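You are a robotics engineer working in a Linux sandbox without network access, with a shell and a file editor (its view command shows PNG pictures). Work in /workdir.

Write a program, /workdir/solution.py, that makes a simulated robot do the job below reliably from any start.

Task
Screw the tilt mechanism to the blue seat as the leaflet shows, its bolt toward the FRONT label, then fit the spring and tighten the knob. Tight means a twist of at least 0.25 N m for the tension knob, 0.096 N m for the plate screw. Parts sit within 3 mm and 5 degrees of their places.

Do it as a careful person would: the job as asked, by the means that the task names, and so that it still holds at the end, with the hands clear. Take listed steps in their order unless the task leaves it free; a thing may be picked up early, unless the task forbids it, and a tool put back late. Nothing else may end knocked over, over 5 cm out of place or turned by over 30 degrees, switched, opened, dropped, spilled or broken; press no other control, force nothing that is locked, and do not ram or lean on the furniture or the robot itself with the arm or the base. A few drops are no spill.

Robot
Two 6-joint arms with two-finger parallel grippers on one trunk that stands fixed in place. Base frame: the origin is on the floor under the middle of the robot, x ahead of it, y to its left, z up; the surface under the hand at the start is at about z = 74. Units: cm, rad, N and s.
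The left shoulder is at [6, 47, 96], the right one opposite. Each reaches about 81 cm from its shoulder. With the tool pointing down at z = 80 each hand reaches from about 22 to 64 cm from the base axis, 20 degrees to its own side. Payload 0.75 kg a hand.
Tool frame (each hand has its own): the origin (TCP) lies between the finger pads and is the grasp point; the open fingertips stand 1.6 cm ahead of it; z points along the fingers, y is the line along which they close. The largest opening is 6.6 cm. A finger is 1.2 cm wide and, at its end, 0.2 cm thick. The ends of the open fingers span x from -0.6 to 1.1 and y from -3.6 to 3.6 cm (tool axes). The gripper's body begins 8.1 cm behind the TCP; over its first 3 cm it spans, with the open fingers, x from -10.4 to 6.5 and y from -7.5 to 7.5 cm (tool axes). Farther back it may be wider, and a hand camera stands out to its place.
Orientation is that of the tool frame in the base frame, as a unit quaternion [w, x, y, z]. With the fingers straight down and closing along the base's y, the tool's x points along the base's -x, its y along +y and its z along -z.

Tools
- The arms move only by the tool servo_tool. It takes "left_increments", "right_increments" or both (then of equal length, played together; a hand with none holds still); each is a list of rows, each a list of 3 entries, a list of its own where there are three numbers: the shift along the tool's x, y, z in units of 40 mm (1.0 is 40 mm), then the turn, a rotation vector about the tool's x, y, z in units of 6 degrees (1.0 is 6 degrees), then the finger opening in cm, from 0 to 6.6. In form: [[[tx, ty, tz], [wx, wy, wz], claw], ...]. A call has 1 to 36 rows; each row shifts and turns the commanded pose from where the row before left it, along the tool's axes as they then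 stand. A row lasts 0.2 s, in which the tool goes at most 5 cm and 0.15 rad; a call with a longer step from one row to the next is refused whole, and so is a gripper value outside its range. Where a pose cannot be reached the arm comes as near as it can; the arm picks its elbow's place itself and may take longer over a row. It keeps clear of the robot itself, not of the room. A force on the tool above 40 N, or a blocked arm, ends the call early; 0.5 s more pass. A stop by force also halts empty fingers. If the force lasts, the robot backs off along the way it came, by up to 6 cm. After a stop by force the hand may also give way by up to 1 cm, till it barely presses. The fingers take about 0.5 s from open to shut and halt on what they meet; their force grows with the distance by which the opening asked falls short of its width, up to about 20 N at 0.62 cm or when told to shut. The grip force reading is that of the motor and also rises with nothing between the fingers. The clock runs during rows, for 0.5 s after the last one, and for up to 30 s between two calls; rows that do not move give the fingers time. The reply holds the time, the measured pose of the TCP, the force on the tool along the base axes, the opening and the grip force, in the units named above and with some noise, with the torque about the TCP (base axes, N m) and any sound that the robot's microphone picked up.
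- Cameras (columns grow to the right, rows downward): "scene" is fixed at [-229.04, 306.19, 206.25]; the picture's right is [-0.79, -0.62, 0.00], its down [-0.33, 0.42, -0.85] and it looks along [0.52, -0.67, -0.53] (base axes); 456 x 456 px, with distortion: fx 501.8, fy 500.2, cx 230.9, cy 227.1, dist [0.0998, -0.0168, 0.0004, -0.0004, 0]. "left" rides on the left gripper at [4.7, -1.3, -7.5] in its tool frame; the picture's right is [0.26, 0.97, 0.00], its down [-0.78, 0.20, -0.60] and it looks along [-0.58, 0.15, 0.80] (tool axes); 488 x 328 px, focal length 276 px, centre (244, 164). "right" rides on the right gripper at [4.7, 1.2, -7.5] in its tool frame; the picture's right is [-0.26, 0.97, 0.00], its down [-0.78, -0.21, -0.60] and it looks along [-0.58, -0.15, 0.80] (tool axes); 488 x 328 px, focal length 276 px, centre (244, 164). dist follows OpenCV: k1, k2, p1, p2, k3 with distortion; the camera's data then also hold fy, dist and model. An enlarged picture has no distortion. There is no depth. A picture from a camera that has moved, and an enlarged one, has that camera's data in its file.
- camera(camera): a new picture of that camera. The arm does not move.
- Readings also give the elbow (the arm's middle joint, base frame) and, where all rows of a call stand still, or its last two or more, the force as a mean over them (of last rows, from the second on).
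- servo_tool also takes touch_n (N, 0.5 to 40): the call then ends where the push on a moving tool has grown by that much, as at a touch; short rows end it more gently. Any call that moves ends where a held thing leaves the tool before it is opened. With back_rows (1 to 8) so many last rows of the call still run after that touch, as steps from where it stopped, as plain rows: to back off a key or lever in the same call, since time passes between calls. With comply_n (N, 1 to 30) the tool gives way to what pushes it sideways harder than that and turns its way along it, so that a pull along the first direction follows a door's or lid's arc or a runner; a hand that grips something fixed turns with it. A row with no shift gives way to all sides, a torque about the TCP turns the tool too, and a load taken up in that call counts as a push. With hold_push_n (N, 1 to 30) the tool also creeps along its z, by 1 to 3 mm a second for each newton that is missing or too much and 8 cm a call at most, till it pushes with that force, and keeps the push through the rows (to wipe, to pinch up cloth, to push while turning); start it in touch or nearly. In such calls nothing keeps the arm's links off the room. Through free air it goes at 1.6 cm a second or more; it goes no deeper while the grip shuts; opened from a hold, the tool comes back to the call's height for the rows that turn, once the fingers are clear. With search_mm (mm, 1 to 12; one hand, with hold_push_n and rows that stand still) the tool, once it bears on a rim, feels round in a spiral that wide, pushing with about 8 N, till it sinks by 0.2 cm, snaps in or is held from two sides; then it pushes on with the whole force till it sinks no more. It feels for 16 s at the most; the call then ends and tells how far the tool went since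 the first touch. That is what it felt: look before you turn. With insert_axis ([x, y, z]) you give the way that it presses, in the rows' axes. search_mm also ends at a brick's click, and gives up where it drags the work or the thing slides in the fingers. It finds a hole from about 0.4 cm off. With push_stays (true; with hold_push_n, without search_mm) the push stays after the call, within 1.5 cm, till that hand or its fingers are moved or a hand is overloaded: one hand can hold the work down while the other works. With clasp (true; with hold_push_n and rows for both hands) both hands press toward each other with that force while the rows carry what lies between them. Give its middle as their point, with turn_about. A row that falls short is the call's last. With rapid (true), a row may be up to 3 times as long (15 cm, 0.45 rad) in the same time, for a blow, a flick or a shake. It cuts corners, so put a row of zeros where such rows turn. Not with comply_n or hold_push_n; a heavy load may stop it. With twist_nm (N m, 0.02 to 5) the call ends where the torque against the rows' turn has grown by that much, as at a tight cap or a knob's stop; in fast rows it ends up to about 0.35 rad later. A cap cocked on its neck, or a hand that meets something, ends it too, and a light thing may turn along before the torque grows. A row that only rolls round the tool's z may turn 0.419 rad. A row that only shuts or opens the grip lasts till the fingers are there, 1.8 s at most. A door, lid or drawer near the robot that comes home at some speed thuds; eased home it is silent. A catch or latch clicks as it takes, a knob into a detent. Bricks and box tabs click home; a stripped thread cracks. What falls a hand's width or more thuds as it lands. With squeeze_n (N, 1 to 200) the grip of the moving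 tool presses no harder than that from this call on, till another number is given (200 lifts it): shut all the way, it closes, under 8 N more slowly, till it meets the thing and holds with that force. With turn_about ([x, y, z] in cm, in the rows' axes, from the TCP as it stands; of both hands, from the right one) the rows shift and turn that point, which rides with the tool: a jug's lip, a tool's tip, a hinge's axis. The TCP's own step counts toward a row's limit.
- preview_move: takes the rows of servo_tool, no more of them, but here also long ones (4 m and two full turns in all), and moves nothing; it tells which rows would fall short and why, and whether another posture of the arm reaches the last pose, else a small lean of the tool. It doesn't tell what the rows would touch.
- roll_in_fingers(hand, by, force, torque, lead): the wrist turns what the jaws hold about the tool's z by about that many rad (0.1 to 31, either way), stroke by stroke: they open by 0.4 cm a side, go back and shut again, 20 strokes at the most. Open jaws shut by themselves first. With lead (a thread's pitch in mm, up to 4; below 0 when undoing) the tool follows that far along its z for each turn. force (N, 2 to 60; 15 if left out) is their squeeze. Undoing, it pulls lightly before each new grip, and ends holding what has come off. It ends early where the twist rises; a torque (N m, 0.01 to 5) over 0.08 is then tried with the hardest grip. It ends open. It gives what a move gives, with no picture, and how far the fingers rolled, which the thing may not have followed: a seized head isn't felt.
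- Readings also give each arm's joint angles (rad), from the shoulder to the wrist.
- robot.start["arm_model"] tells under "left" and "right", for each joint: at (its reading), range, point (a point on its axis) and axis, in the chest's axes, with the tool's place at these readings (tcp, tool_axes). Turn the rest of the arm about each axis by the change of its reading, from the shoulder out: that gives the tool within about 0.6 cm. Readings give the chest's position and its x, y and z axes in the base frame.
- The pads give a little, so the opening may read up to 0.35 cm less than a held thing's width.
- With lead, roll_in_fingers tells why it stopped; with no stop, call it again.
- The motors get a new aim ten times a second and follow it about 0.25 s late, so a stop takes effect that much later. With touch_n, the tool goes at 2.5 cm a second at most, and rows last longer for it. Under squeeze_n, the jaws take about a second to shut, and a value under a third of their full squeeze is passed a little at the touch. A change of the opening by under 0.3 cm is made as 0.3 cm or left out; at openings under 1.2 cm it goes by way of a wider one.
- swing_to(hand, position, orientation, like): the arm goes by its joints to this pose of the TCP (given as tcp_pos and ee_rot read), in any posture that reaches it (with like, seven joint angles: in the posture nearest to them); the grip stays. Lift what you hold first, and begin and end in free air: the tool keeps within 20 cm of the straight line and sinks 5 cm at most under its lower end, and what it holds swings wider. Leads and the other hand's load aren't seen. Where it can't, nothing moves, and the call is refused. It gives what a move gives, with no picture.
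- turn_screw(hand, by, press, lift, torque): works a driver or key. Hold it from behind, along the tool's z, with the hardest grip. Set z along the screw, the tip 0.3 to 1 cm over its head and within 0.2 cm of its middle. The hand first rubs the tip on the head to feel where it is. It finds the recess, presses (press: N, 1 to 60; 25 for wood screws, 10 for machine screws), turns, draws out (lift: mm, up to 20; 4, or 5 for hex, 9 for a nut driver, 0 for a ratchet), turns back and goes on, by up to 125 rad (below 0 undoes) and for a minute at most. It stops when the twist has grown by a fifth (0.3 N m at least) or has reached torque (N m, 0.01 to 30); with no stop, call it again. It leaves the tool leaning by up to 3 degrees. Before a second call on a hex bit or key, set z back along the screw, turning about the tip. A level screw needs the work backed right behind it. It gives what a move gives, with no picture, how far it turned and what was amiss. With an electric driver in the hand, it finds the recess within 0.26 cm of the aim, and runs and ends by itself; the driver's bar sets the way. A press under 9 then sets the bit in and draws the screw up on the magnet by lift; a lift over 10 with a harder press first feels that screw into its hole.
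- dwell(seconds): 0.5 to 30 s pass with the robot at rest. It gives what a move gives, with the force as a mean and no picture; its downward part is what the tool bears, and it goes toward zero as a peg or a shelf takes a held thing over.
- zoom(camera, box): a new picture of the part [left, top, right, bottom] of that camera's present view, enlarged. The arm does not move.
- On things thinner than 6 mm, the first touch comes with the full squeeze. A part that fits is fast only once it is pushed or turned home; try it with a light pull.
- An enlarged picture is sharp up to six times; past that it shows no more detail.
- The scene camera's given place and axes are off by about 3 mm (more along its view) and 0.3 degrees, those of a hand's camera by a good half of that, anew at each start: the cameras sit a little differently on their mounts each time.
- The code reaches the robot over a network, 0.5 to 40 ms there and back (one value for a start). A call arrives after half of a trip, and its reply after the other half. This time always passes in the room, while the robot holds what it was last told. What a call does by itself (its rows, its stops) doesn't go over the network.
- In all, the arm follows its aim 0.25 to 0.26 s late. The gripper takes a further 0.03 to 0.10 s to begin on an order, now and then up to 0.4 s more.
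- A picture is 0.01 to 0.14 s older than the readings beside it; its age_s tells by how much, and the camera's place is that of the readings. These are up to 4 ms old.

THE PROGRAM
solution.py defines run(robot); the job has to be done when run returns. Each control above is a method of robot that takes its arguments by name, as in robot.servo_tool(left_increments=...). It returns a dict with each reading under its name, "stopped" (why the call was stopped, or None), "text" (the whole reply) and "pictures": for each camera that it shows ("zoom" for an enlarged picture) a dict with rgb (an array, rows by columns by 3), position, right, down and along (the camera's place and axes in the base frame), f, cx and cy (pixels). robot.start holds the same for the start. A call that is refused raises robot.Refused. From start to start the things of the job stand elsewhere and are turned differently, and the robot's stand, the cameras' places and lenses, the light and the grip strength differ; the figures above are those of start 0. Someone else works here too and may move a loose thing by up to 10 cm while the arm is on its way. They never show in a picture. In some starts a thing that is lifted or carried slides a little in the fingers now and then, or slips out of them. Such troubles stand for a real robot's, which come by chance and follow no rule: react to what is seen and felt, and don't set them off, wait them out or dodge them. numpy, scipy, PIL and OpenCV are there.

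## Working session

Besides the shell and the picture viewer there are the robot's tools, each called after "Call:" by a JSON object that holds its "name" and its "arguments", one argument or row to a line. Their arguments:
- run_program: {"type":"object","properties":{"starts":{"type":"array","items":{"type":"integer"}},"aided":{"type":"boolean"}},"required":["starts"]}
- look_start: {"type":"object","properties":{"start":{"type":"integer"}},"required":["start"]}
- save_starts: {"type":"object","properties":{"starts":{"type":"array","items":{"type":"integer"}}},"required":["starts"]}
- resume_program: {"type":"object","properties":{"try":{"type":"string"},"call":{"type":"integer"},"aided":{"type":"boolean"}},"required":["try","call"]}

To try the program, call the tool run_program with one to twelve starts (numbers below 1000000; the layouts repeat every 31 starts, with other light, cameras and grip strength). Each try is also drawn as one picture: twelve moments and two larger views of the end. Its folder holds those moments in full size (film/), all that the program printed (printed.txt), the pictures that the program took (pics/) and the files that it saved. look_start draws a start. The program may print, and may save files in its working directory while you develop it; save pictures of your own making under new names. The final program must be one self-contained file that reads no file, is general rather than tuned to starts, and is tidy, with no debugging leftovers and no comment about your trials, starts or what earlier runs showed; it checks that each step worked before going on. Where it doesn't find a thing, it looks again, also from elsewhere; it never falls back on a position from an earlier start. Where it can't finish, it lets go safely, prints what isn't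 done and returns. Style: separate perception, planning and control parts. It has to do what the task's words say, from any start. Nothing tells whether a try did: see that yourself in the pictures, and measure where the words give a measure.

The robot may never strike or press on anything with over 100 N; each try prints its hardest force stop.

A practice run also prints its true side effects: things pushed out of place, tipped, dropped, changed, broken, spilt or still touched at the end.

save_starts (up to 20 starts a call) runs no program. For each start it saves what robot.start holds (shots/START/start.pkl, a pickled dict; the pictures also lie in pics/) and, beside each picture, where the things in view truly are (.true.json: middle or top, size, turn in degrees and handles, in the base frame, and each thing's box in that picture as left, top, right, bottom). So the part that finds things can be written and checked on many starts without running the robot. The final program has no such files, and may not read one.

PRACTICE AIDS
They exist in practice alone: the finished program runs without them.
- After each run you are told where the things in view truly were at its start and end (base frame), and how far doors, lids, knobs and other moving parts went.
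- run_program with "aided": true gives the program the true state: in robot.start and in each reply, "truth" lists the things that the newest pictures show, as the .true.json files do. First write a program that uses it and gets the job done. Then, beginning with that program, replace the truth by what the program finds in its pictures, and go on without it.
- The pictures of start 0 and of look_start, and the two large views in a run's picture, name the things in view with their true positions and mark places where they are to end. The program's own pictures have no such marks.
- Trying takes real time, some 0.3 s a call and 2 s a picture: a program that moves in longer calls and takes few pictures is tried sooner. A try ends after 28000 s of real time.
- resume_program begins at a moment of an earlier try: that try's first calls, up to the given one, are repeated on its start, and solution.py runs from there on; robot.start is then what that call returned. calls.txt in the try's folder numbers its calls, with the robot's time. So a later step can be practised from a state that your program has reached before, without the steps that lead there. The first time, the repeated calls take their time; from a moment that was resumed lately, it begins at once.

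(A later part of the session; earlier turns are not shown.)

```bash
cd /workdir && cat src/60_task.py src/62_mechanism.py
```

```text
# ======================================================================================
# The job
# ======================================================================================

class Bench:
    """The two hands, what is known of the things, and the ways to look at them."""

    MIDDLE = np.array([50.0, 2.0, Seat.TOP])
    UNSEEN = ("unseen on the left", "unseen on the right")

    def __init__(self, robot):
        self.link = Link(robot)
        self.obstacles = {
            "table": [Box([12, -300, 0], [300, 300, TABLE])],
            "wall": [Box([-50, -300, 0], [300, -61, 300])],
            "seat": [Box([18, -25, TABLE], [85, 30, Seat.TOP])],
            "leaflet": [Box([62, -40, TABLE], [300, 40, 103])],
            "unseen on the left": [Box([25, 18, TABLE], [90, 62, 86])],
            "unseen on the right": [Box([15, -52, TABLE], [90, -12, 80]), Box([40, -52, TABLE], [90, -20, 98])]}
        self.left, self.right = (Hand(self.link, name, self.obstacles) for name in ("left", "right"))
        self.left.planner.other, self.right.planner.other = self.right, self.left
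        self.seat = None
        self.places = {}
        self.heads = [None] * 4

    def other(self, hand):
        return hand.planner.other

    def park(self, hand):
        """Takes an empty hand out of the other one's way."""
        spot = hand.arm.shoulder + [26, -hand.arm.side * 2, 16]
        hand.travel(hand.arm.solve(Pose(spot, DOWN), np.zeros(6)))

    def make_room(self, hand, goal):
        """Parks the other hand if it is near this one's way."""
        way, other = np.linspace(hand.q, goal, 8), self.other(hand)
        if Planner.gaps(*hand.body.spheres(way), *other.body.spheres(other.q)).min() < 10:
            self.park(other)

    def watch(self, hand, points, distance, slant, times=1, views=4, ignore=()):
        """Goes from vantage to vantage until each point has been shown so many times; yields at each."""
        points, ignore = points.reshape(-1, 3), self.UNSEEN + tuple(ignore)
        postures = [q for k in hand.planner.random.integers(len(points), size=6) for q in hand.planner.vantages(
            (points[k] + points.mean(0)) / 2, distance, slant, 10)]
        shown = np.array([hand.planner.in_sight(q, points, ignore) for q in postures]).reshape(-1, len(points))
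        wanted, eyes = np.full(len(points), times), []
        for _ in range(views):
            gains = (shown * (wanted > 0)).mean(1) / max((wanted > 0).mean(), 0.2)
            for i, q in enumerate(postures):
                sight = unit(hand.arm.camera(q).p - points.mean(0))
                likeness = max((max(0.0, 1 - norm(sight - eye) / 0.6) for eye in eyes), default=0.0)
                gains[i] *= (1 - 0.7 * likeness) / (1 + hand.planner.distance(q, hand.q) / 500)
            if not postures or gains.max() < 0.1:
                return
            best = int(gains.argmax())
            if hand.visit(postures[best]):
                eyes.append(unit(hand.arm.camera(hand.q).p - points.mean(0)))
                wanted -= shown[best]
                yield
            shown[best] = False

    # ---- loose things

    def note(self, kind, pose):
        self.places[kind] = pose
        self.obstacles[kind.NAME] = [Box(low, high, pose) for low, high in kind.BOXES]

    def survey(self, hand, centre, half, ignore=()):
        """Pictures that together show a square of the table or the seat."""
        region = centre + grid(np.linspace(-1, 1, 9), np.linspace(-1, 1, 9)) * np.r_[np.ones(2) * half, 0] + UP
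        return [hand.picture() for _ in self.watch(hand, region, (30, 44), (0, deg(40)), 2, 7, ignore)]

    def find(self, hand, kind, centres, half):
        """Looks for a thing within half of one of some centres, from ever new places."""
        for attempt in range(3):
            views = self.survey(hand, centres[0], half + 3 * attempt, [kind.NAME])
            for centre in centres if views else ():
                pose = locate(views, kind, centre, half + 6 + 3 * attempt)
                if pose is not None:
                    return self.note(kind, pose)
        raise Failure(f"the {kind.NAME} was not found")

    def inspect(self, hand, spot, finder, ignore=(), views=2):
        """Shows a finder enlarged pictures of a spot from nearly above, from new places until it finds something."""
        for _ in self.watch(hand, spot + grid([-1, 1], [-1, 1], 0.3), (14, 24), (0, deg(25)), views, views, ignore):
            found = finder(hand.picture(spot, 3.5))
            if found is not None:
                return found
        return None

    def survey_tools(self):
        """Finds the things that lie to the right of the seat."""
        centre = np.array([self.seat.p[0] + 1, -29.0, TABLE])
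        self.park(self.left)
        views, kinds = [], [ToolBlock, ScrewBlock, Spring, Knob]
        for attempt in range(4):
            views += self.survey(self.right, centre, np.array([24, 14]) + 3 * attempt)
            for kind in kinds:
                pose = None if kind in self.places else locate(views, kind, centre, 27 + 3 * attempt)
                if pose is not None:
                    self.note(kind, pose)
            if all(kind in self.places for kind in kinds):
                self.obstacles[Driver.NAME] = [Box([-7, -3, 0], [7, 3, 23], self.places[ToolBlock])]
                del self.obstacles["unseen on the right"]
                return
        raise Failure("not found: " + ", ".join(kind.NAME for kind in kinds if kind not in self.places))

    def check(self, kind, views, half=1.5):
        """Finds a thing at about its noted place. Gives how far it has shifted, or None if it is not there."""
        old = self.places[kind]
        pose = locate(views, kind, old.p, half, old.yaw, 0.25)
        if pose is None:
            return None
        self.note(kind, pose)
        return norm(pose.p - old.p)

    def look_again(self, hand, kind):
        """Finds a round thing anew: at its noted place from nearly above, else round about. Gives how far it has shifted."""
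        old = self.places[kind].p
        for _ in range(3):
            top = self.places[kind].p + kind.HEIGHT * UP
            views = [hand.picture() for _ in self.watch(
                hand, top + grid([-2, 2], [-2, 2], 0.3), (17, 26), (0, deg(25)), 2, 2, [kind.NAME])]
            if views and self.check(kind, views) is not None:
                return norm(self.places[kind].p - old)
            self.find(hand, kind, [old], 12)
        raise Failure(f"the {kind.NAME} is not seen well")

    # ---- the seat, and the arms' errors

    def set_seat(self, pose):
        self.seat = pose
        self.obstacles["seat"] = [Box([-18, -19, -5.8], [18, 19, 0], pose)]
        self.obstacles["leaflet"] = [Box([pose.p[0] + behind, pose.p[1] - 38, TABLE], [300, pose.p[1] + 38, top])
                                     for behind, top in ((20, 79), (23, 86), (26, 102))]

    def spot_seat(self, hand):
        """Finds the seat's inserts anywhere before the robot."""
        region = self.MIDDLE + grid(np.linspace(-17, 17, 7), np.linspace(-14, 14, 7))
        for _ in self.watch(hand, region, (34, 46), (0, deg(45)), times=6, views=8, ignore=("leaflet",)):
            seat = seat_from_nuts(find_nuts(hand.picture(), self.MIDDLE, 34))
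            if seat is not None:
                return seat
        raise Failure("the seat's inserts were not found")

    def calibrate(self):
        """Looks at the seat's inserts from many postures, to learn the seat's place and both arms' errors."""
        self.park(self.right)
        for _ in range(3):
            self.set_seat(self.spot_seat(self.left))
            calibration = Calibration([self.left.arm, self.right.arm])
            for hand in (self.left, self.right):
                self.park(self.other(hand))
                holes = self.seat(Seat.HOLES)
                postures = hand.planner.vantages(self.seat.p, (24, 40), (0, deg(62)), 50, margin=4.5)
                for hole in holes:
                    postures += hand.planner.vantages(hole, (14, 22), (0, deg(62)), 8, margin=4.5)
                for q in hand.planner.in_order(hand.q, calibration.telling(hand.arm, postures, holes, 12)):
                    if hand.visit(q):
                        view = hand.picture()
                        if calibration.add(view, self.seat, find_nuts(view, self.seat.p, 18)):
                            self.seat, errors = calibration.solve(self.seat)
            views = [view for view, _, _ in calibration.sightings]
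            side = label_side(views, self.seat)
            if side and min(sum(view.arm is arm for view in views) for arm in calibration.arms) >= 8 \
                    and np.percentile(errors, 90) < 1.2:
                self.set_seat(self.seat @ Pose(R=rot_z(0 if side > 0 else math.pi)))
                return errors
        raise Failure("the pictures of the seat do not agree")


class MechanismStep:
    """Carries the mechanism onto the seat and lines its holes up with the inserts."""

    GOOD, FAIR = 0.15, 0.22
    LIFTING_REACH = 35.0
    FINGERTIP = np.array([0.0, 0.0, 1.3])

    def __init__(self, bench):
        self.bench = bench
        self.hand = bench.left

    @property
    def place(self):
        return self.bench.places[Mechanism]

    def lifting_place(self):
        """Where the mechanism is near enough to the shoulder to be lifted high."""
        out = (self.place.p - self.hand.arm.shoulder) * [1, 1, 0]
        return self.place.shifted(-unit(out) * max(0.0, norm(out) - self.LIFTING_REACH))

    def plan_carry(self):
        """A grip, the postures over the mechanism and over the seat, and the place nearest its own that they reach."""
        seat, hand, options = self.bench.seat, self.hand, []
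        for grip, short in itertools.product(Mechanism.GRIPS, (0, 2, 4, 6, 8, 10)):
            place = seat.shifted(short * unit((hand.arm.shoulder - seat.p) * [1, 1, 0]))
            stands = (hand.planner.stands(pose @ grip, -UP, back, [Mechanism.NAME])
                      for pose, back in ((self.place, 8.0), (self.lifting_place(), 9.0), (place, 2.5)))
            for take, lift, put in itertools.product(*stands):
                if min(take[1][4] * lift[1][4], lift[2][4] * put[1][4]) > 0 and abs(take[1] - put[1]).max() < 3.5:
                    cost = max(take[0], lift[0], put[0]) + 2 * (1 + grip.R[2, 2]) + 0.1 * short + (short > 0)
                    options.append((cost, grip, take[2], put[2], place))
        if not options:
            raise Failure("no grip carries the mechanism to the seat")
        return min(options, key=lambda option: option[0])[1:]

    def pushers(self, spot, way):
        """For each hand that can push at a spot with its shut fingers: the cost, its pose before, and the posture over it."""
        found = {}
        for hand in (self.bench.left, self.bench.right):
            opening, hand.body.opening = hand.body.opening, 0.0
            for turn, lean, roll in itertools.product(range(-90, 91, 30), (0, 14, 28, 40, 50), (0, 90, 180, 270)):
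                R = leaning(math.atan2(way[1], way[0]) + deg(turn), deg(lean), deg(roll))
                pose = Pose(spot - 1.2 * way - R @ self.FINGERTIP, R)
                for strain, q, over in hand.planner.stands(pose, -UP, 3.0, ["other arm"], 0.7)[:1]:
                    cost = strain + (lean / 50) ** 2 + 0.1 * np.abs(q[3:]).sum() + 0.5 * (hand is not self.hand)
                    if cost < found.get(hand, (math.inf,))[0]:
                        found[hand] = cost, hand, pose, over
            hand.body.opening = opening
        return sorted(found.values(), key=lambda pusher: pusher[0])

    def plan_push(self):
        """The first of a few pushes that together bring the mechanism to its place: its pusher, way and length."""
        place, seat = self.place, self.bench.seat
        middle, arm = Mechanism.MIDDLE_OF_WEIGHT, norm(Seat.HOLES[0])
        wanted = np.r_[place.inverse()(seat(middle))[:2] - middle[:2], arm * wrap(seat.yaw - place.yaw)]
        spots, ways = Mechanism.PUSHES[:, 0], Mechanism.PUSHES[:, 1]
        levers = np.cross(spots - middle, ways)[:, 2]
        effects = np.c_[ways[:, :2], arm * levers / Mechanism.GYRATION ** 2]
        usable = np.ones(len(spots), bool)
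        while usable.any():
            amounts = nnls(np.vstack([effects.T, np.full(len(spots), 0.06)]) * usable, np.r_[wanted, 0])[0]
            k = int((amounts * (1 + np.abs(levers) / 4)).argmax())
            way = place.R @ ways[k]
            pushers = self.pushers(place(spots[k]), way)
            print('plan', wanted, amounts.round(2), k, [(p[1].name, round(p[0], 1)) for p in pushers])
            if pushers and amounts[k] > 0:
                length = min(amounts[k], 3.0)
                self.expected = np.r_[place.R[:2, :2] @ effects[k, :2], 0, 0, 0, effects[k, 2] / arm] * length
                return pushers[0][1:], way, length * (1 + (levers[k] / Mechanism.GYRATION) ** 2)
            usable[k if amounts[k] > 0 else slice(None)] = False
        raise Failure("no hand reaches to push the mechanism into place")

    def take(self, grip):
        """Grips the mechanism from just above; gives the grip as it came out, or None."""
        hand = self.hand
        hand.approach((self.place @ grip).shifted(2.5 * UP), within=0.05, tries=4)
        hand.slide(self.place @ grip, 0.6)
        before = hand.pose.p
        if abs(hand.grip(0.0) - Mechanism.WIDTH) > 0.3:
            print('gap', hand.gap)
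            self.let_go()
            return None
        print('gap', hand.gap, before - (self.place @ grip).p, hand.pose.p - (self.place @ grip).p)
        hand.hold(Mechanism.SPHERES, self.place, Mechanism.WEIGHT)
        return self.place.inverse() @ hand.pose

    def let_go(self):
        self.hand.release(Hand.OPEN)
        self.hand.slide(self.hand.pose.shifted(4 * UP))

    def carry(self):
        """Brings the mechanism from the table onto the seat."""
        bench, hand = self.bench, self.hand
        for _ in range(5):
            grip, over, target, place = self.plan_carry()
            hand.travel(over)
            shift = bench.check(Mechanism, [hand.picture()])
            if shift is None:
                bench.find(hand, Mechanism, [self.place.p], 14)
            elif shift < 1.0 and (grip := self.take(grip)):
                break
        else:
            raise Failure("the mechanism could not be gripped")
        del bench.obstacles[Mechanism.NAME]
        hand.body.weight = Mechanism.WEIGHT / 3
        hand.slide(self.lifting_place() @ grip)
        hand.body.weight = Mechanism.WEIGHT
        hand.slide((self.lifting_place() @ grip).shifted(9 * UP))
        hand.travel(target)
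        hand.slide((place @ grip).shifted(-0.2 * UP), 0.4)
        hand.body.weight = 0.0
        hand.relax()
        lies = hand.pose @ grip.inverse()
        print('lies', lies.p - place.p, lies.yaw - place.yaw)
        bench.note(Mechanism, Pose([*lies.p[:2], Seat.TOP], rot_z(lies.yaw)))
        self.let_go()

    def push(self):
        (hand, pose, over), way, length = self.plan_push()
        bench = self.bench
        bench.make_room(hand, over)
        hand.grip(0.0)
        hand.travel(over)
        hand.approach(pose.shifted(0.6 * UP), self.FINGERTIP, within=0.1, tries=2)
        hand.step(pose)
        moved = hand.shove(self.FINGERTIP, way, length)
        print('pushed', hand.name, pose.R[:, 2], way, '%.2f of %.2f' % (moved, length), self.expected * moved / length)
        bench.note(Mechanism, self.place.nudged(self.expected * moved / length))
        hand.slide(hand.pose.shifted(3 * UP))
        hand.grip(Hand.OPEN)
        if hand is not self.hand:
            bench.park(hand)

    def measure(self):
        """Finds the mechanism on the seat by its holes; gives how far the worst one lies from its insert."""
        bench = self.bench
        for half in (1.0, 0.7, 0.7):
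            model, found = [], []
            for hole in Seat.HOLES:
                spot = self.place(hole)
                point = bench.inspect(self.hand, spot, lambda view: find_hole(view, spot, half))
                if point is not None:
                    model.append(hole)
                    found.append(point)
            if len(found) >= 3:
                pose = fit_level(np.array(model), np.array(found))
                print('residual', (pose(model) - found)[:, :2].round(2).tolist(), pose.p - bench.seat.p, pose.yaw - bench.seat.yaw)
                if np.abs(pose(model) - found).max() < 0.1:
                    bench.note(Mechanism, pose)
                    return np.linalg.norm(pose(Seat.HOLES) - bench.seat(Seat.HOLES), axis=1).max()
            bench.find(self.hand, Mechanism, [self.place.p], 10)
        raise Failure("the mechanism's holes are not seen")

    def recover(self):
        """Lets go, and finds the mechanism where it has come to lie."""
        hand = self.hand
        below = hand.pose.p * [1, 1, 0]
        self.let_go()
        self.bench.obstacles[Mechanism.NAME] = [Box(below + [-16, -16, TABLE], below + [16, 16, hand.pose.p[2] - 2])]
        self.bench.find(hand, Mechanism, [below + TABLE * UP, below + Seat.TOP * UP], 10)

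    def run(self):
        bench = self.bench
        bench.park(bench.right)
        bench.find(self.hand, Mechanism, [np.array([bench.seat.p[0], 40.0, TABLE])], 16)
        del bench.obstacles["unseen on the left"]
        for attempt in range(16):
            try:
                if self.place.p[2] < Seat.TOP - 1:
                    self.carry()
                else:
                    miss = self.measure()
                    print('MISS', miss)
                    if miss < (self.GOOD if attempt < 9 else self.FAIR):
                        return
                    self.push()
            except (Dropped, Bumped) as trouble:
                print(trouble)
                self.recover()
        raise Failure("the mechanism's holes could not be lined up")
```

```bash
cd /workdir && cat src/63_screws.py src/64_driver.py
```

```text
class ScrewStep:
    """Stands a screw in each hole. Those beyond the right hand's reach pass through a hole that both hands reach."""

    OPENING = 2.4

    def __init__(self, bench):
        self.bench = bench
        self.stock = [0, 1, 2, 3]
        self.heads = bench.heads

    def pinches(self, hand, head):
        return hand.planner.grips(lambda R: Screw.pinch(head, R), self.OPENING, 3.5)

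    def take(self, hand, head, goal, over):
        """Pinches a head and draws the screw up; gives its tip in the tool's frame, or None."""
        hand.grip(self.OPENING)
        hand.travel(over)
        point = goal.inverse()(head)
        hand.approach(goal.shifted(0.8 * UP), point)
        hand.advance(goal)
        print('at', hand.pose(point) - head)
        gap = hand.grip(0.0)
        print('gap', gap, hand.pose(point) - head)
        held = abs(gap - Screw.WIDTH) < 0.12
        tip = hand.pose.inverse()(head + Screw.TIP) * [1, 0, 1]
        if held:
            hand.hold(Screw.SPHERES, Pose(head))
        else:
            hand.grip(self.OPENING)
        hand.rise(0.4, 0.9, 1.5, 3.5)
        return tip if held else None

    def put(self, hand, tip, pose, over, k):
        """Lowers the held screw into a hole, trying round about if it stops short, and lets go."""
        bench = self.bench
        nut, hole = bench.seat(Seat.HOLES[k]), bench.places[Mechanism](Seat.HOLES[k])
        hand.travel(over)
        for radius, angle in [(0.0, 0)] + [(r, a + 200 * r) for r in (0.17, 0.33) for a in range(0, 360, 60)]:
            spot = nut + 0.3 * (hole - nut) + rot_z(deg(angle))[:, 0] * radius
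            goal = Pose(spot - pose.R @ tip, pose.R)
            hand.approach(goal.shifted((Mechanism.PLATE + 0.3) * UP), tip, within=0.05, tries=4)
            first = hand.pose(tip) - spot
            sunk = all(hand.advance(goal.shifted(-depth * UP), tip) < 0.25 for depth in (0.2, 0.62))
            print('   sink', k, sunk, 'hole-nut', (hole - nut)[:2], first, hand.pose(tip) - spot)
            if sunk:
                hand.release(self.OPENING)
                return hand.rise(0.4, 0.9, 1.5, 3.5)
            hand.rise(0.4, 0.9)
        raise Failure("a screw does not go into its hole")

    def head_at(self, k):
        return np.r_[self.bench.seat(Seat.HOLES[k])[:2], Screw.STANDING]

    def standing(self, hand, k):
        """Where the head of the screw in a hole shows; None if there is none."""
        head = self.head_at(k)
        return self.bench.inspect(hand, head, lambda view: find_head(view, head, 0.4, False), views=3)

    def next_in_block(self):
        """The head of a screw that is still in the block."""
        bench = self.bench
        for _ in range(3):
            for k in self.stock:
                spot = bench.places[ScrewBlock](ScrewBlock.HEADS[k])
                head = bench.inspect(bench.right, spot, lambda view: find_head(view, spot, 0.8, True), [ScrewBlock.NAME])
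                if head is not None:
                    return k, head
            bench.find(bench.right, ScrewBlock, [bench.places[ScrewBlock].p], 12)
        raise Failure("no screw is found in the block")

    def bring(self, hand, head, k):
        """Takes a screw to a hole; tells if it came away."""
        plan = Planner.pair(self.pinches(hand, head), self.pinches(hand, self.head_at(k)))
        if plan is None:
            raise Failure("a screw is out of reach")
        print('bring', hand.name, k, plan[0][0].R[:, 2], plan[1][0].R[:, 2])
        tip = self.take(hand, head, *plan[0])
        if tip is not None:
            self.put(hand, tip, *plan[1], k)
            self.heads[k] = self.standing(hand, k)
            print('stands', k, self.heads[k])
        return tip is not None

    def run(self):
        bench = self.bench
        left, right = bench.left, bench.right
        costs = {hand: [min((cost for cost, _, _ in self.pinches(hand, self.head_at(k)).values()), default=99)
                        for k in range(4)] for hand in (left, right)}
        station = int(np.add(costs[left], costs[right]).argmin())
        remote = [k for k in range(4) if k != station and costs[right][k] > costs[left][k] + 1.5]
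        order = remote + [k for k in range(4) if k not in remote and k != station] + [station]
        print(np.round(costs[left], 1), np.round(costs[right], 1), station, order)
        for _ in range(14):
            k = next((k for k in order if self.heads[k] is None), None)
            if k is None:
                return
            if k in remote and self.heads[station] is not None:
                bench.park(right)
                if self.bring(left, self.heads[station], k):
                    self.heads[station] = None
                bench.park(left)
            else:
                slot, head = self.next_in_block()
                if self.bring(right, head, station if k in remote else k):
                    self.stock.remove(slot)
        raise Failure("not all screws could be set in")


class DriverStep:
    """Drives the screws home with the electric driver, and puts that back."""

    LOW, APART, REACH = 14.3, 4.2, 72.0

    def __init__(self, bench):
        self.bench = bench
        self.hand = None
        self.grip = self.home = None
        self.driven = [False] * 4

    def find(self):
        """Finds the driver in either hole of the tool block."""
        bench = self.bench
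        for _ in range(3):
            block = bench.places[ToolBlock]
            ends = [block, block @ Pose(R=rot_z(math.pi))]
            tops = np.array([end(ToolBlock.HOLE + Driver.LENGTH * UP) for end in ends])
            views = [bench.right.picture() for _ in bench.watch(bench.right, tops, (14, 24), (0, deg(50)), 2, 3, [Driver.NAME])]
            for end in ends if views else ():
                pose = locate(views, Driver, end(ToolBlock.HOLE), 2.0)
                print('driver', pose and (pose.p - end(ToolBlock.HOLE), wrap(pose.yaw - end.yaw, math.pi / 2)))
                if pose is not None:
                    bench.note(ToolBlock, end)
                    return bench.note(Driver, Pose(pose.p, rot_z(end.yaw + wrap(pose.yaw - end.yaw, math.pi / 2))))
            bench.find(bench.right, ToolBlock, [block.p], 12)
        raise Failure("the electric screwdriver was not found")

    def plan_take(self):
        """The grip, the driver's pose that it turns it to, and the posture before it."""
        hand, place, options = self.bench.right, self.bench.places[Driver], []
        for face, twist in itertools.product(range(4), (0, 7, -7, 14, -14)):
            grip, turned = Driver.grip(self.LOW, face), place @ Pose(R=rot_z(deg(twist)))
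            goal = turned @ grip
            for strain, q, before in hand.planner.stands(goal, goal.R[:, 2], 6.0, [Driver.NAME]):
                lift = hand.planner.line(q, goal.shifted(8.5 * UP))
                if lift is not None:
                    options.append((max(strain, hand.planner.strain(lift[-1])) + abs(twist) / 14, grip, turned, before))
        if not options:
            raise Failure("no grip reaches the electric screwdriver")
        return min(options, key=lambda option: option[0])[1:]

    def grasp(self, hand, place, grip, before):
        """Grips the driver where it stands or is held out; tells if the fingers have it."""
        goal = place @ grip
        way = goal.R[:, 2]
        hand.grip(Hand.OPEN)
        hand.travel(before)
        hand.slide(goal.shifted(-1.2 * way))
        hand.approach(goal, way=way, within=0.08, tries=3)
        held = abs(hand.grip(0.0) - Driver.WIDTH) < 0.2
        print('gap', hand.gap, hand.q, hand.pose.p - goal.p)
        if not held:
            self.withdraw(hand)
        return held

    @staticmethod
    def withdraw(hand):
        hand.release(Hand.OPEN)
        hand.slide(hand.pose.shifted(-6 * hand.pose.R[:, 2]))

    def note_hold(self, hand, pose):
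        self.hand, self.grip = hand, pose.inverse() @ hand.pose
        hand.hold(Driver.SPHERES, pose, Driver.WEIGHT, pivots=True)

    @property
    def pose(self):
        return self.hand.pose @ self.grip.inverse()

    def look(self):
        """Sees how the driver now sits in the hand; gives the enlarged picture of its bit."""
        hand = self.hand
        pose = find_held_driver(hand.picture(), self.pose)
        if pose is None:
            raise Dropped("the electric screwdriver is not seen in the hand")
        view = hand.picture(pose.p, 4.5)
        pose = find_bit(view, pose)
        print('look', (self.pose.inverse() @ pose).p, np.degrees(log_rot((self.pose.inverse() @ pose).R)))
        self.note_hold(hand, pose)
        return view

    def take(self):
        bench, hand = self.bench, self.bench.right
        for _ in range(4):
            self.find()
            grip, place, before = self.plan_take()
            if self.grasp(hand, place, grip, before):
                self.home = bench.places[ToolBlock].inverse() @ bench.places[Driver]
                del bench.obstacles[Driver.NAME]
                self.note_hold(hand, place)
                for height in np.linspace(0.5, 9.0, 8):
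                    hand.move(hand.posture((place @ self.grip).shifted(height * UP), swivel=True))
                print('lifted', self.pose.p - place.p, self.pose.R[:, 2], hand.q, hand.body.overloaded(hand.q))
                return
        raise Failure("the electric screwdriver could not be gripped")

    def stand(self, hand, grip, point, yaws=None):
        """The best way to hold the driver upright on a point: (strain, the driver's pose, the posture over it), or None."""
        if yaws is None:
            heading = hand.arm.bearing(point) - math.atan2(grip.R[1, 2], grip.R[0, 2])
            yaws = [heading + side * deg(turn) for turn in (8, 16, 26, 40, 60, 85) for side in (-1, 1)]
        options = []
        for place in (Pose(point, rot_z(yaw)) for yaw in yaws):
            for strain, q, over in hand.planner.stands(place @ grip, -UP, 3.0, ["other arm"]):
                options.append((strain + hand.planner.distance(over, hand.q) / 150, strain, place, over))
        return min(options, key=lambda option: option[0])[1:] if options else None

    def hover(self, place, height):
        """Brings the tip true to a height over a place."""
        hand, goal = self.hand, (place @ self.grip).shifted(height * UP)
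        if hand.pose.p[2] > goal.p[2] + 1:
            hand.step(goal.shifted(0.3 * UP))
        return hand.approach(goal, hand.pivot, tries=5)

    def press(self, place):
        """Sets the bit on a head and follows the screw down till the clutch clicks; tells if it did."""
        hand, link = self.hand, self.bench.link
        clicks, heights = link.clicks, []
        hand.advance((place @ self.grip).shifted(-0.15 * UP))
        while link.clicks == clicks and (len(heights) < 7 or heights[-5] - heights[-1] > 0.06) and len(heights) < 40:
            heights.append(self.pose.p[2] - place.p[2])
            hand.advance((place @ self.grip).shifted((heights[-1] - 0.05) * UP), hand.pivot, min(2 * len(heights), 7))
            F = hand.rest()
            print('    press', self.pose.p - place.p, F, link.clicks - clicks)
        sunk = place.p[2] - self.pose.p[2]
        self.draw_out()
        return link.clicks > clicks and sunk > 0.4

    def draw_out(self):
        """Lifts the bit from the head, after turning back within its play so that it does not bind."""
        hand, seated = self.hand, self.pose
        for twist in (3, 6, 0, 9):
            hand.relax()
            hand.move(hand.posture(seated @ Pose(R=rot_z(deg(twist))) @ self.grip))
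            hand.rise(0.3, 0.7)
            print('    out', twist, self.pose.p - seated.p, self.pose.yaw - seated.yaw)
            if self.pose.p[2] > seated.p[2] + 0.4:
                return hand.rise(1.0, 3.2)
        raise Failure("the bit sticks in a screw")

    def drive(self, k):
        bench, hand = self.bench, self.hand
        plan = self.stand(hand, self.grip, bench.heads[k])
        print('drive', hand.name, k, plan and (plan[0], plan[2], hand.body.overloaded(plan[2])))
        if plan is None:
            raise Failure("a screw is out of the driver's reach")
        bench.make_room(hand, plan[2])
        hand.travel(plan[2])
        for radius, angle in [(0.0, 0), (0.0, 0)] + [(0.13, a) for a in range(0, 360, 72)]:
            head = find_head(self.look(), bench.heads[k], 0.4, False)
            place = Pose((bench.heads[k] if head is None else head) + radius * rot_z(deg(angle))[:, 0], rot_z(self.pose.yaw))
            print('hover', self.hover(place, 0.35), self.pose.p - place.p)
            if self.press(place):
                return
        raise Failure("a screw could not be driven home")

    def plan_handover(self, taker, grip):
        """Where to hold the driver out: the giver's posture, and the taker's posture before its grip."""
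        giver, seat, options = self.hand, self.bench.seat.p, []
        heading = giver.arm.side * math.pi / 2 - math.atan2(self.grip.R[1, 2], self.grip.R[0, 2])
        for back, turn in itertools.product((11, 15, 19), (0, -15, 15)):
            place = Pose([seat[0] - back, 0.0, Seat.TOP + 7], rot_z(heading + deg(turn)))
            give, take = place @ self.grip, place @ grip
            for gives, takes in itertools.product(*(hand.planner.stands(pose, pose.R[:, 2], 7.0, ["other arm"], 2.0)
                                                    for hand, pose in ((giver, give), (taker, take)))):
                cost = gives[0] + takes[0] + giver.planner.distance(gives[1], giver.q) / 150 + abs(place.p[0] - 33) / 20
                options.append((cost, gives[1], takes[2]))
        if not options:
            raise Failure("no place is found to hand the driver over")
        return min(options, key=lambda option: option[0])[1:]

    def hand_over(self):
        bench, giver = self.bench, self.hand
        taker = bench.other(giver)
        face = round(math.atan2(self.grip.R[1, 2], self.grip.R[0, 2]) / (math.pi / 2)) + 2
        for _ in range(3):
            self.look()
            grip = Driver.grip(self.grip.p[2] + (self.APART if taker is bench.left else -self.APART), face)
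            out, before = self.plan_handover(taker, grip)
            bench.park(taker)
            giver.travel(out)
            self.look()
            place = self.pose
            print('handover', place.p, place.R[:, 2], out, before, grip.p)
            if self.grasp(taker, place, grip, before):
                self.note_hold(taker, place)
                taker.relax()
                self.withdraw(giver)
                return bench.park(giver)
        raise Failure("the driver could not be handed over")

    def put_back(self):
        bench, hand = self.bench, self.hand
        for attempt in range(5):
            home = bench.places[ToolBlock] @ self.home
            mouth = np.r_[home.p[:2], TABLE + 7.0]
            plan = self.stand(hand, self.grip, mouth + 1.0 * UP, home.yaw + np.radians([0, 7, -7, 14, -14]))
            if plan is None:
                raise Failure("the driver's hole is out of reach")
            hand.travel(plan[2])
            self.look()
            mouth = find_mouth(hand.picture(mouth, 5.0), mouth, 1.5)
            if mouth is None:
                bench.find(bench.left, ToolBlock, [home.p * [1, 1, 0] + TABLE * UP], 12)
                continue
            place = Pose(mouth, rot_z(self.pose.yaw))
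            self.hover(place, 0.5)
            if hand.advance((place @ self.grip).shifted(-0.9 * UP), hand.pivot) < 0.4:
                hand.slide((place @ self.grip).shifted((home.p[2] - mouth[2]) * UP), 0.8)
                print('back', self.pose.p - home.p, self.pose.yaw - home.yaw)
                self.withdraw(hand)
                self.hand = None
                return bench.note(Driver, Pose([*mouth[:2], home.p[2]], place.R))
            hand.rise(0.5, 1.5, 3.0)
        raise Failure("the electric screwdriver could not be put back")

    def run(self):
        bench = self.bench
        left, right = bench.left, bench.right
        self.take()
        for hand in (right, left):
            for k in self.share(hand):
                if self.hand is not hand:
                    self.hand_over()
                self.drive(k)
                self.driven[k] = True
        if self.hand is not right:
            self.hand_over()
        self.put_back()

    def share(self, hand):
        """The screws that a hand is to drive: all if the right one reaches them, else those nearer to its shoulder."""
        bench = self.bench
        far = {arm: [norm((head - arm.arm.shoulder)[:2]) for head in bench.heads] for arm in (bench.left, bench.right)}
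        by_right = [max(far[bench.right]) < self.REACH or a < b for a, b in zip(far[bench.right], far[bench.left])]
        return sorted((k for k in range(4) if by_right[k] == (hand is bench.right) and not self.driven[k]), key=far[hand].__getitem__)
```

```bash
cd /workdir && cat src/65_bolt.py dev/rec2.py dev/e34.py; cat mk.sh ck.sh par.sh sh.sh dev/ed.py
```

```text
class BoltStep:
    """Puts the spring and the knob on the bolt, and tightens the knob."""

    TWIST = 0.45

    def __init__(self, bench):
        self.bench = bench
        self.hand = bench.right
        self.bolt = None

    def find_bolt(self):
        spot = self.bench.places[Mechanism](Mechanism.BOLT)
        self.bolt = self.bench.inspect(self.hand, spot, lambda view: find_bolt(view, spot, 0.6), views=4)
        if self.bolt is None:
            raise Failure("the bolt is not seen")

    def on_bolt(self, z):
        return np.r_[self.bolt[:2], z]

    def plan(self, kind):
        planner, foot, seated = self.hand.planner, self.bench.places[kind].p, self.on_bolt(kind.SEATED)
        takes = planner.grips(lambda R: Pose(foot + kind.GRIP * UP, R), kind.OPENING, 7.5, [kind.NAME], head_on=True)
        puts = planner.grips(lambda R: Pose(seated + kind.GRIP * UP, R), kind.OPENING, self.bolt[2] + 2 - seated[2], [Spring.NAME])
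        plan = Planner.pair(takes, puts)
        if plan is None:
            raise Failure(f"no grip carries the {kind.NAME} to the bolt")
        return plan

    def take(self, kind):
        """Picks a thing up. Gives its foot in the tool's frame, and the tool's pose and the posture for putting it."""
        bench, hand = self.bench, self.hand
        for attempt in range(6):
            shift = bench.look_again(hand, kind)
            place, ((goal, before), put) = bench.places[kind], self.plan(kind)
            hand.grip(kind.OPENING)
            hand.travel(before)
            print('take', kind.NAME, goal.R[:, 2], put[0].R[:, 2], shift)
            if stands_at(hand.picture(), kind, place) or (attempt and shift < 0.5):
                hand.approach(goal.shifted(-5.2 * goal.R[:, 2]), way=goal.R[:, 2], within=0.08, tries=3)
                hand.slide(goal, 0.8)
                print('at', hand.pose.p - goal.p)
                if kind.WIDTHS[0] < hand.grip(0.0) < kind.WIDTHS[1]:
                    print('gap', hand.gap, hand.pose.p - goal.p)
                    foot = hand.pose.inverse()(place.p) * [1, 0, 1]
                    hand.hold(kind.SPHERES, place)
                    del bench.obstacles[kind.NAME]
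                    hand.slide(hand.pose.shifted(4 * UP))
                    return foot, *put
                self.let_go(kind)
        raise Failure(f"the {kind.NAME} could not be gripped")

    def let_go(self, kind):
        self.hand.relax()
        self.hand.release(kind.OPENING)
        self.hand.slide(self.hand.pose.shifted(6.5 * UP))

    def put(self, kind, foot, pose, over):
        """Lowers the held thing over the bolt till it rests, trying round about if it stops short."""
        hand = self.hand
        hand.travel(over)
        for radius, angle in [(0.0, 0)] + [(r, a + 50 * r) for r in (0.6, 1.1) for a in range(0, 360, 60)]:
            def at(z):
                return Pose(self.on_bolt(z) + radius * rot_z(deg(angle))[:, 0] - pose.R @ foot, pose.R)

            hand.approach(at(self.bolt[2] + 1.2), foot, within=0.05, tries=4)
            for z in np.arange(self.bolt[2] + 0.3, kind.SEATED - 1.0, -0.6):
                hand.step(at(z))
                short = hand.pose(foot)[2] - z
                print('   lower', hand.pose(foot) - self.on_bolt(kind.SEATED), short)
                if short > 0.8:
                    break
            if hand.pose(foot)[2] < kind.SEATED + 1.3:
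                self.let_go(kind)
                return self.bench.note(kind, Pose(self.on_bolt(kind.SEATED)))
            hand.slide(at(self.bolt[2] + 1.5), 0.6)
        raise Failure(f"the {kind.NAME} does not go over the bolt")

    def tighten(self):
        hand = self.hand
        hand.grip(Hand.OPEN)
        point = self.on_bolt(Knob.SEATED + Knob.GRIP - Knob.TRAVEL / 2)
        stroke = hand.planner.stroke(point, [Spring.NAME, Knob.NAME])
        spare = (len(stroke) - 1) % 12
        stroke = stroke[spare // 2:][:len(stroke) - spare]
        print('stroke', len(stroke), stroke[0], stroke[-1], hand.arm.tool(stroke[0]).R[:, 2])
        poses = [hand.arm.tool(q).shifted(-0.15 * UP * k / len(stroke)) for k, q in enumerate(stroke)]
        forth = [hand.arm.solve(pose, q, 0.0) for pose, q in zip(poses, stroke)]
        hand.travel(hand.planner.line(stroke[0], poses[0].shifted(5 * UP))[-1])
        hand.approach(poses[0].shifted(4.5 * UP), tries=3)
        hand.slide(poses[0], 0.8)
        turned = 0.0
        while turned < 9 * 2 * math.pi:
            hand.grip(0.0)
            begin = hand.q
            try:
                hand.follow(forth, twist_nm=self.TWIST)
            except Tight as e:
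                print(e)
                return
            turned += deg(5) * (len(stroke) - 1)
            self.debug(turned, begin, forth)
            hand.relax()
            hand.grip(Hand.OPEN)
            hand.follow(stroke[::-1])

    def run(self):
        self.find_bolt()
        for kind in (Spring, Knob):
            self.put(kind, *self.take(kind))
import pickle,time
np.set_printoptions(precision=3, suppress=True, linewidth=170)
class Rec:
    def __init__(s, robot):
        s.base = 0; s._r = robot; s.start = robot.start; s.Refused = robot.Refused; s.log = [('start', {}, robot.start)]; s.t0=time.time()
    def __getattr__(s, name):
        def f(**kw):
            try: o = getattr(s._r, name)(**kw)
            except s.Refused as e:
                print('REFUSED',name,str(e)[:150]); raise
            s.log.append((name, kw, o)); return o
        return f
    def save(s): pickle.dump(s.log, open('log.pkl', 'wb')); print('real %.0f s, %d calls'%(time.time()-s.t0,len(s.log)))
CAL={4:{'left': [0.01401, -0.00215, -0.00964, -0.04375, -0.00688, -0.02042, -0.00768, -0.11561, -0.05139, 0.00386, 0.00635, 0.0669, 0.04458, 0.06517, -0.00172, 0.00097, 1e-05], 'right': [0.00781, 0.00171, -0.00201, -0.02454, -0.01719, -0.00305, -0.00291, 0.1145, -0.04471, -0.00158, -0.00147, 0.16434, 0.15966, 0.01816, -0.00291, -0.00055, -0.00013]},
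8:{'left': [-0.00342, 0.00643, 0.00664, -0.00038, -0.01755, 0.06659, -0.00189, 0.03259, 0.06862, -0.0007, -0.0085, -0.04134, -0.15075, 0.11043, -0.00192, 0.0006, -7e-05], 'right': [-0.00108, 0.00014, 0.00035, 0.01371, -0.02479, 0.0022, -0.00523, -0.03483, -0.03796, 0.00101, -0.00035, 0.22588, 0.05596, -0.46636, 0.00058, 0.00087, 1e-05]}}
def truth(o,name): return [t for t in o.get('truth',[]) if name in t['name']]
def notes(o): return [l[:150] for l in o['text'].split('\n') if not any(l.startswith(k) for k in ('t:','left_','right_','chest','head pan','left joints','right joints','stops so far','stopped in'))]
def tr(o,*names):
    for t in o.get('truth',[]):
        if any(n in t['name'] for n in names): print('     ',t['name'][:22],t['centre'],'yaw',t.get('yaw'),'tilt',t.get('tilt'),t.get('now',''))
def sayt(rb,H,tip=(0,0,0),tag=''):
    o=H.link.reading; P=H.pose
    print('#%d'%(len(rb.log)-1),'t%.1f'%o['t'],tag,H.name[0],P(tip).round(2),'F',o.get(H.name+'_mean force',o[H.name+'_force']),'T',o[H.name+'_torque'],'gap',H.gap,o['stopped'] or '',notes(o) or '')
import io,base64,zlib
def ckpt(rb,J,name):
    J.link.call('dwell',seconds=0.5)
    class P(pickle.Pickler):
        def persistent_id(s,o):
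            if o is rb: return 'robot'
            if o is J.link.reading: return 'reading'
            if isinstance(o,type) and globals().get(o.__name__) is o and o.__module__==Pose.__module__: return o.__name__
            if isinstance(o,View): return 'None'
    for h in (J.left,J.right): h._joints=None,None
    b=io.BytesIO(); P(b).dump(J); n=len(rb.log)-1+rb.base
    pickle.dump((n,b.getvalue()),open(name+'.ck','wb')); print('checkpoint',name,'call',n,'t',J.link.reading['t'],'cpu %.0f'%time.process_time())
def restore(rb,blob=None):
    n,b=pickle.loads(blob or zlib.decompress(base64.b64decode(CKPT if not isinstance(CKPT,dict) else CKPT[min(CKPT,key=lambda t:abs(t-rb.start["t"]))])))
    class U(pickle.Unpickler):
        def persistent_load(s,k): return rb if k=='robot' else rb.start if k=='reading' else None if k=='None' else globals()[k]
    rb.base=n; J=U(io.BytesIO(b)).load()
    for h in (J.left,J.right): h.body.__dict__.setdefault('weight',0.0)
    J.set_seat(J.seat); J.__dict__.setdefault('heads',[None]*4)
    return J
import traceback
def guarded(robot,body):
    rb=Rec(robot); import builtins; f=open('o.txt','w')
    globals()['print']=lambda *a: builtins.print('#%d'%(len(rb.log)-1+rb.base),*a,file=f,flush=True)
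    try: body(rb,restore(rb) if 'CKPT' in globals() else Bench(rb))
    except Exception as e:
        print(traceback.format_exc()); builtins.print(repr(e)[:300])
    finally: rb.save(); f.close()
_restore=restore
def restore(rb,blob=None):
    J=_restore(rb,blob); J.obstacles['wall']=[Box([-50,-300,0],[300,-61,300])]
    for h in (J.left,J.right): h.__dict__.setdefault('lag',np.zeros(6)); h.__dict__.setdefault('origin',h.command); h.__dict__.setdefault('pivot',None); J.link.__dict__.setdefault('clicks',0)
    return J
def stages(rb,J): return (('cal',lambda:print(J.calibrate().round(2),J.seat.p)),('mech',lambda:MechanismStep(J).run()),('right',J.survey_tools),('screws',lambda:ScrewStep(J).run()),('driver',lambda:DriverStep(J).run()),('bolt',lambda:J.__dict__.setdefault('B',BoltStep(J)).run()))
def upto(rb,J):
    done=J.__dict__.setdefault('done',[])
    for name,f in stages(rb,J):
        if name not in done:
            f(); done.append(name); ckpt(rb,J,name)
def body(rb,J): upto(rb,J)
def run(robot): guarded(robot,body)
#!/bin/bash
cd /workdir; cat src/[1-6]*.py dev/rec2.py "$@" > solution.py
#!/bin/bash
# ck.sh checkpointfile devfile
cd /workdir; cat src/[1-6]*.py dev/rec2.py $2 > solution.py
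python - "$1" >> solution.py <<'P'
import sys,base64,zlib,pickle
b=open(sys.argv[1],'rb').read(); print('CKPT=%r'%base64.b64encode(zlib.compress(b))); print('call',pickle.loads(b)[0],file=sys.stderr)
P
#!/bin/bash
# par.sh name devfile runs... : embeds several checkpoints, chosen by the clock at the resume
cd /workdir; n=$1; f=$2; shift; shift; cat src/[1-6]*.py dev/rec2.py $f > solution.py
python - $n "$@" >> solution.py <<'P'
import sys,base64,zlib,pickle
d={}
for r in sys.argv[2:]:
    b=open(f'{r}/{sys.argv[1]}.ck','rb').read(); n=pickle.loads(b)[0]; L=pickle.load(open(r+'/log.pkl','rb'))
    first=[l for l in open(r+'/o.txt') if 'checkpoint '+sys.argv[1]+' ' in l][-1].split(); t=float(first[first.index('t')+1])
    d[t]=base64.b64encode(zlib.compress(b)); print(r,'call',n,file=sys.stderr)
print('CKPT=%r'%d)
P
#!/bin/bash
# sh.sh N [pattern to drop] : shows the log of a run
for d in runs/$1*; do echo "== $d"; grep -v '^    \|^  File\|^$' $d/o.txt | grep -v "${2:-@@@}" | sed 's/  */ /g' | cut -c1-${W:-150} | tail -${N:-70}; done
def sub(f,a,b,n=1):
    import glob
    f=glob.glob('/workdir/src/%s*.py'%f)[0] if len(f)==2 else f
    s=open(f).read(); assert a in s,(f,a); open(f,'w').write(s.replace(a,b,n))
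def cut(f,a,b,new=''):
    import glob
    f=glob.glob('/workdir/src/%s*.py'%f)[0] if len(f)==2 else f
    s=open(f).read(); i=s.index(a); j=s.index(b,i+1) if b else len(s); open(f,'w').write(s[:i]+new+s[j:])
```

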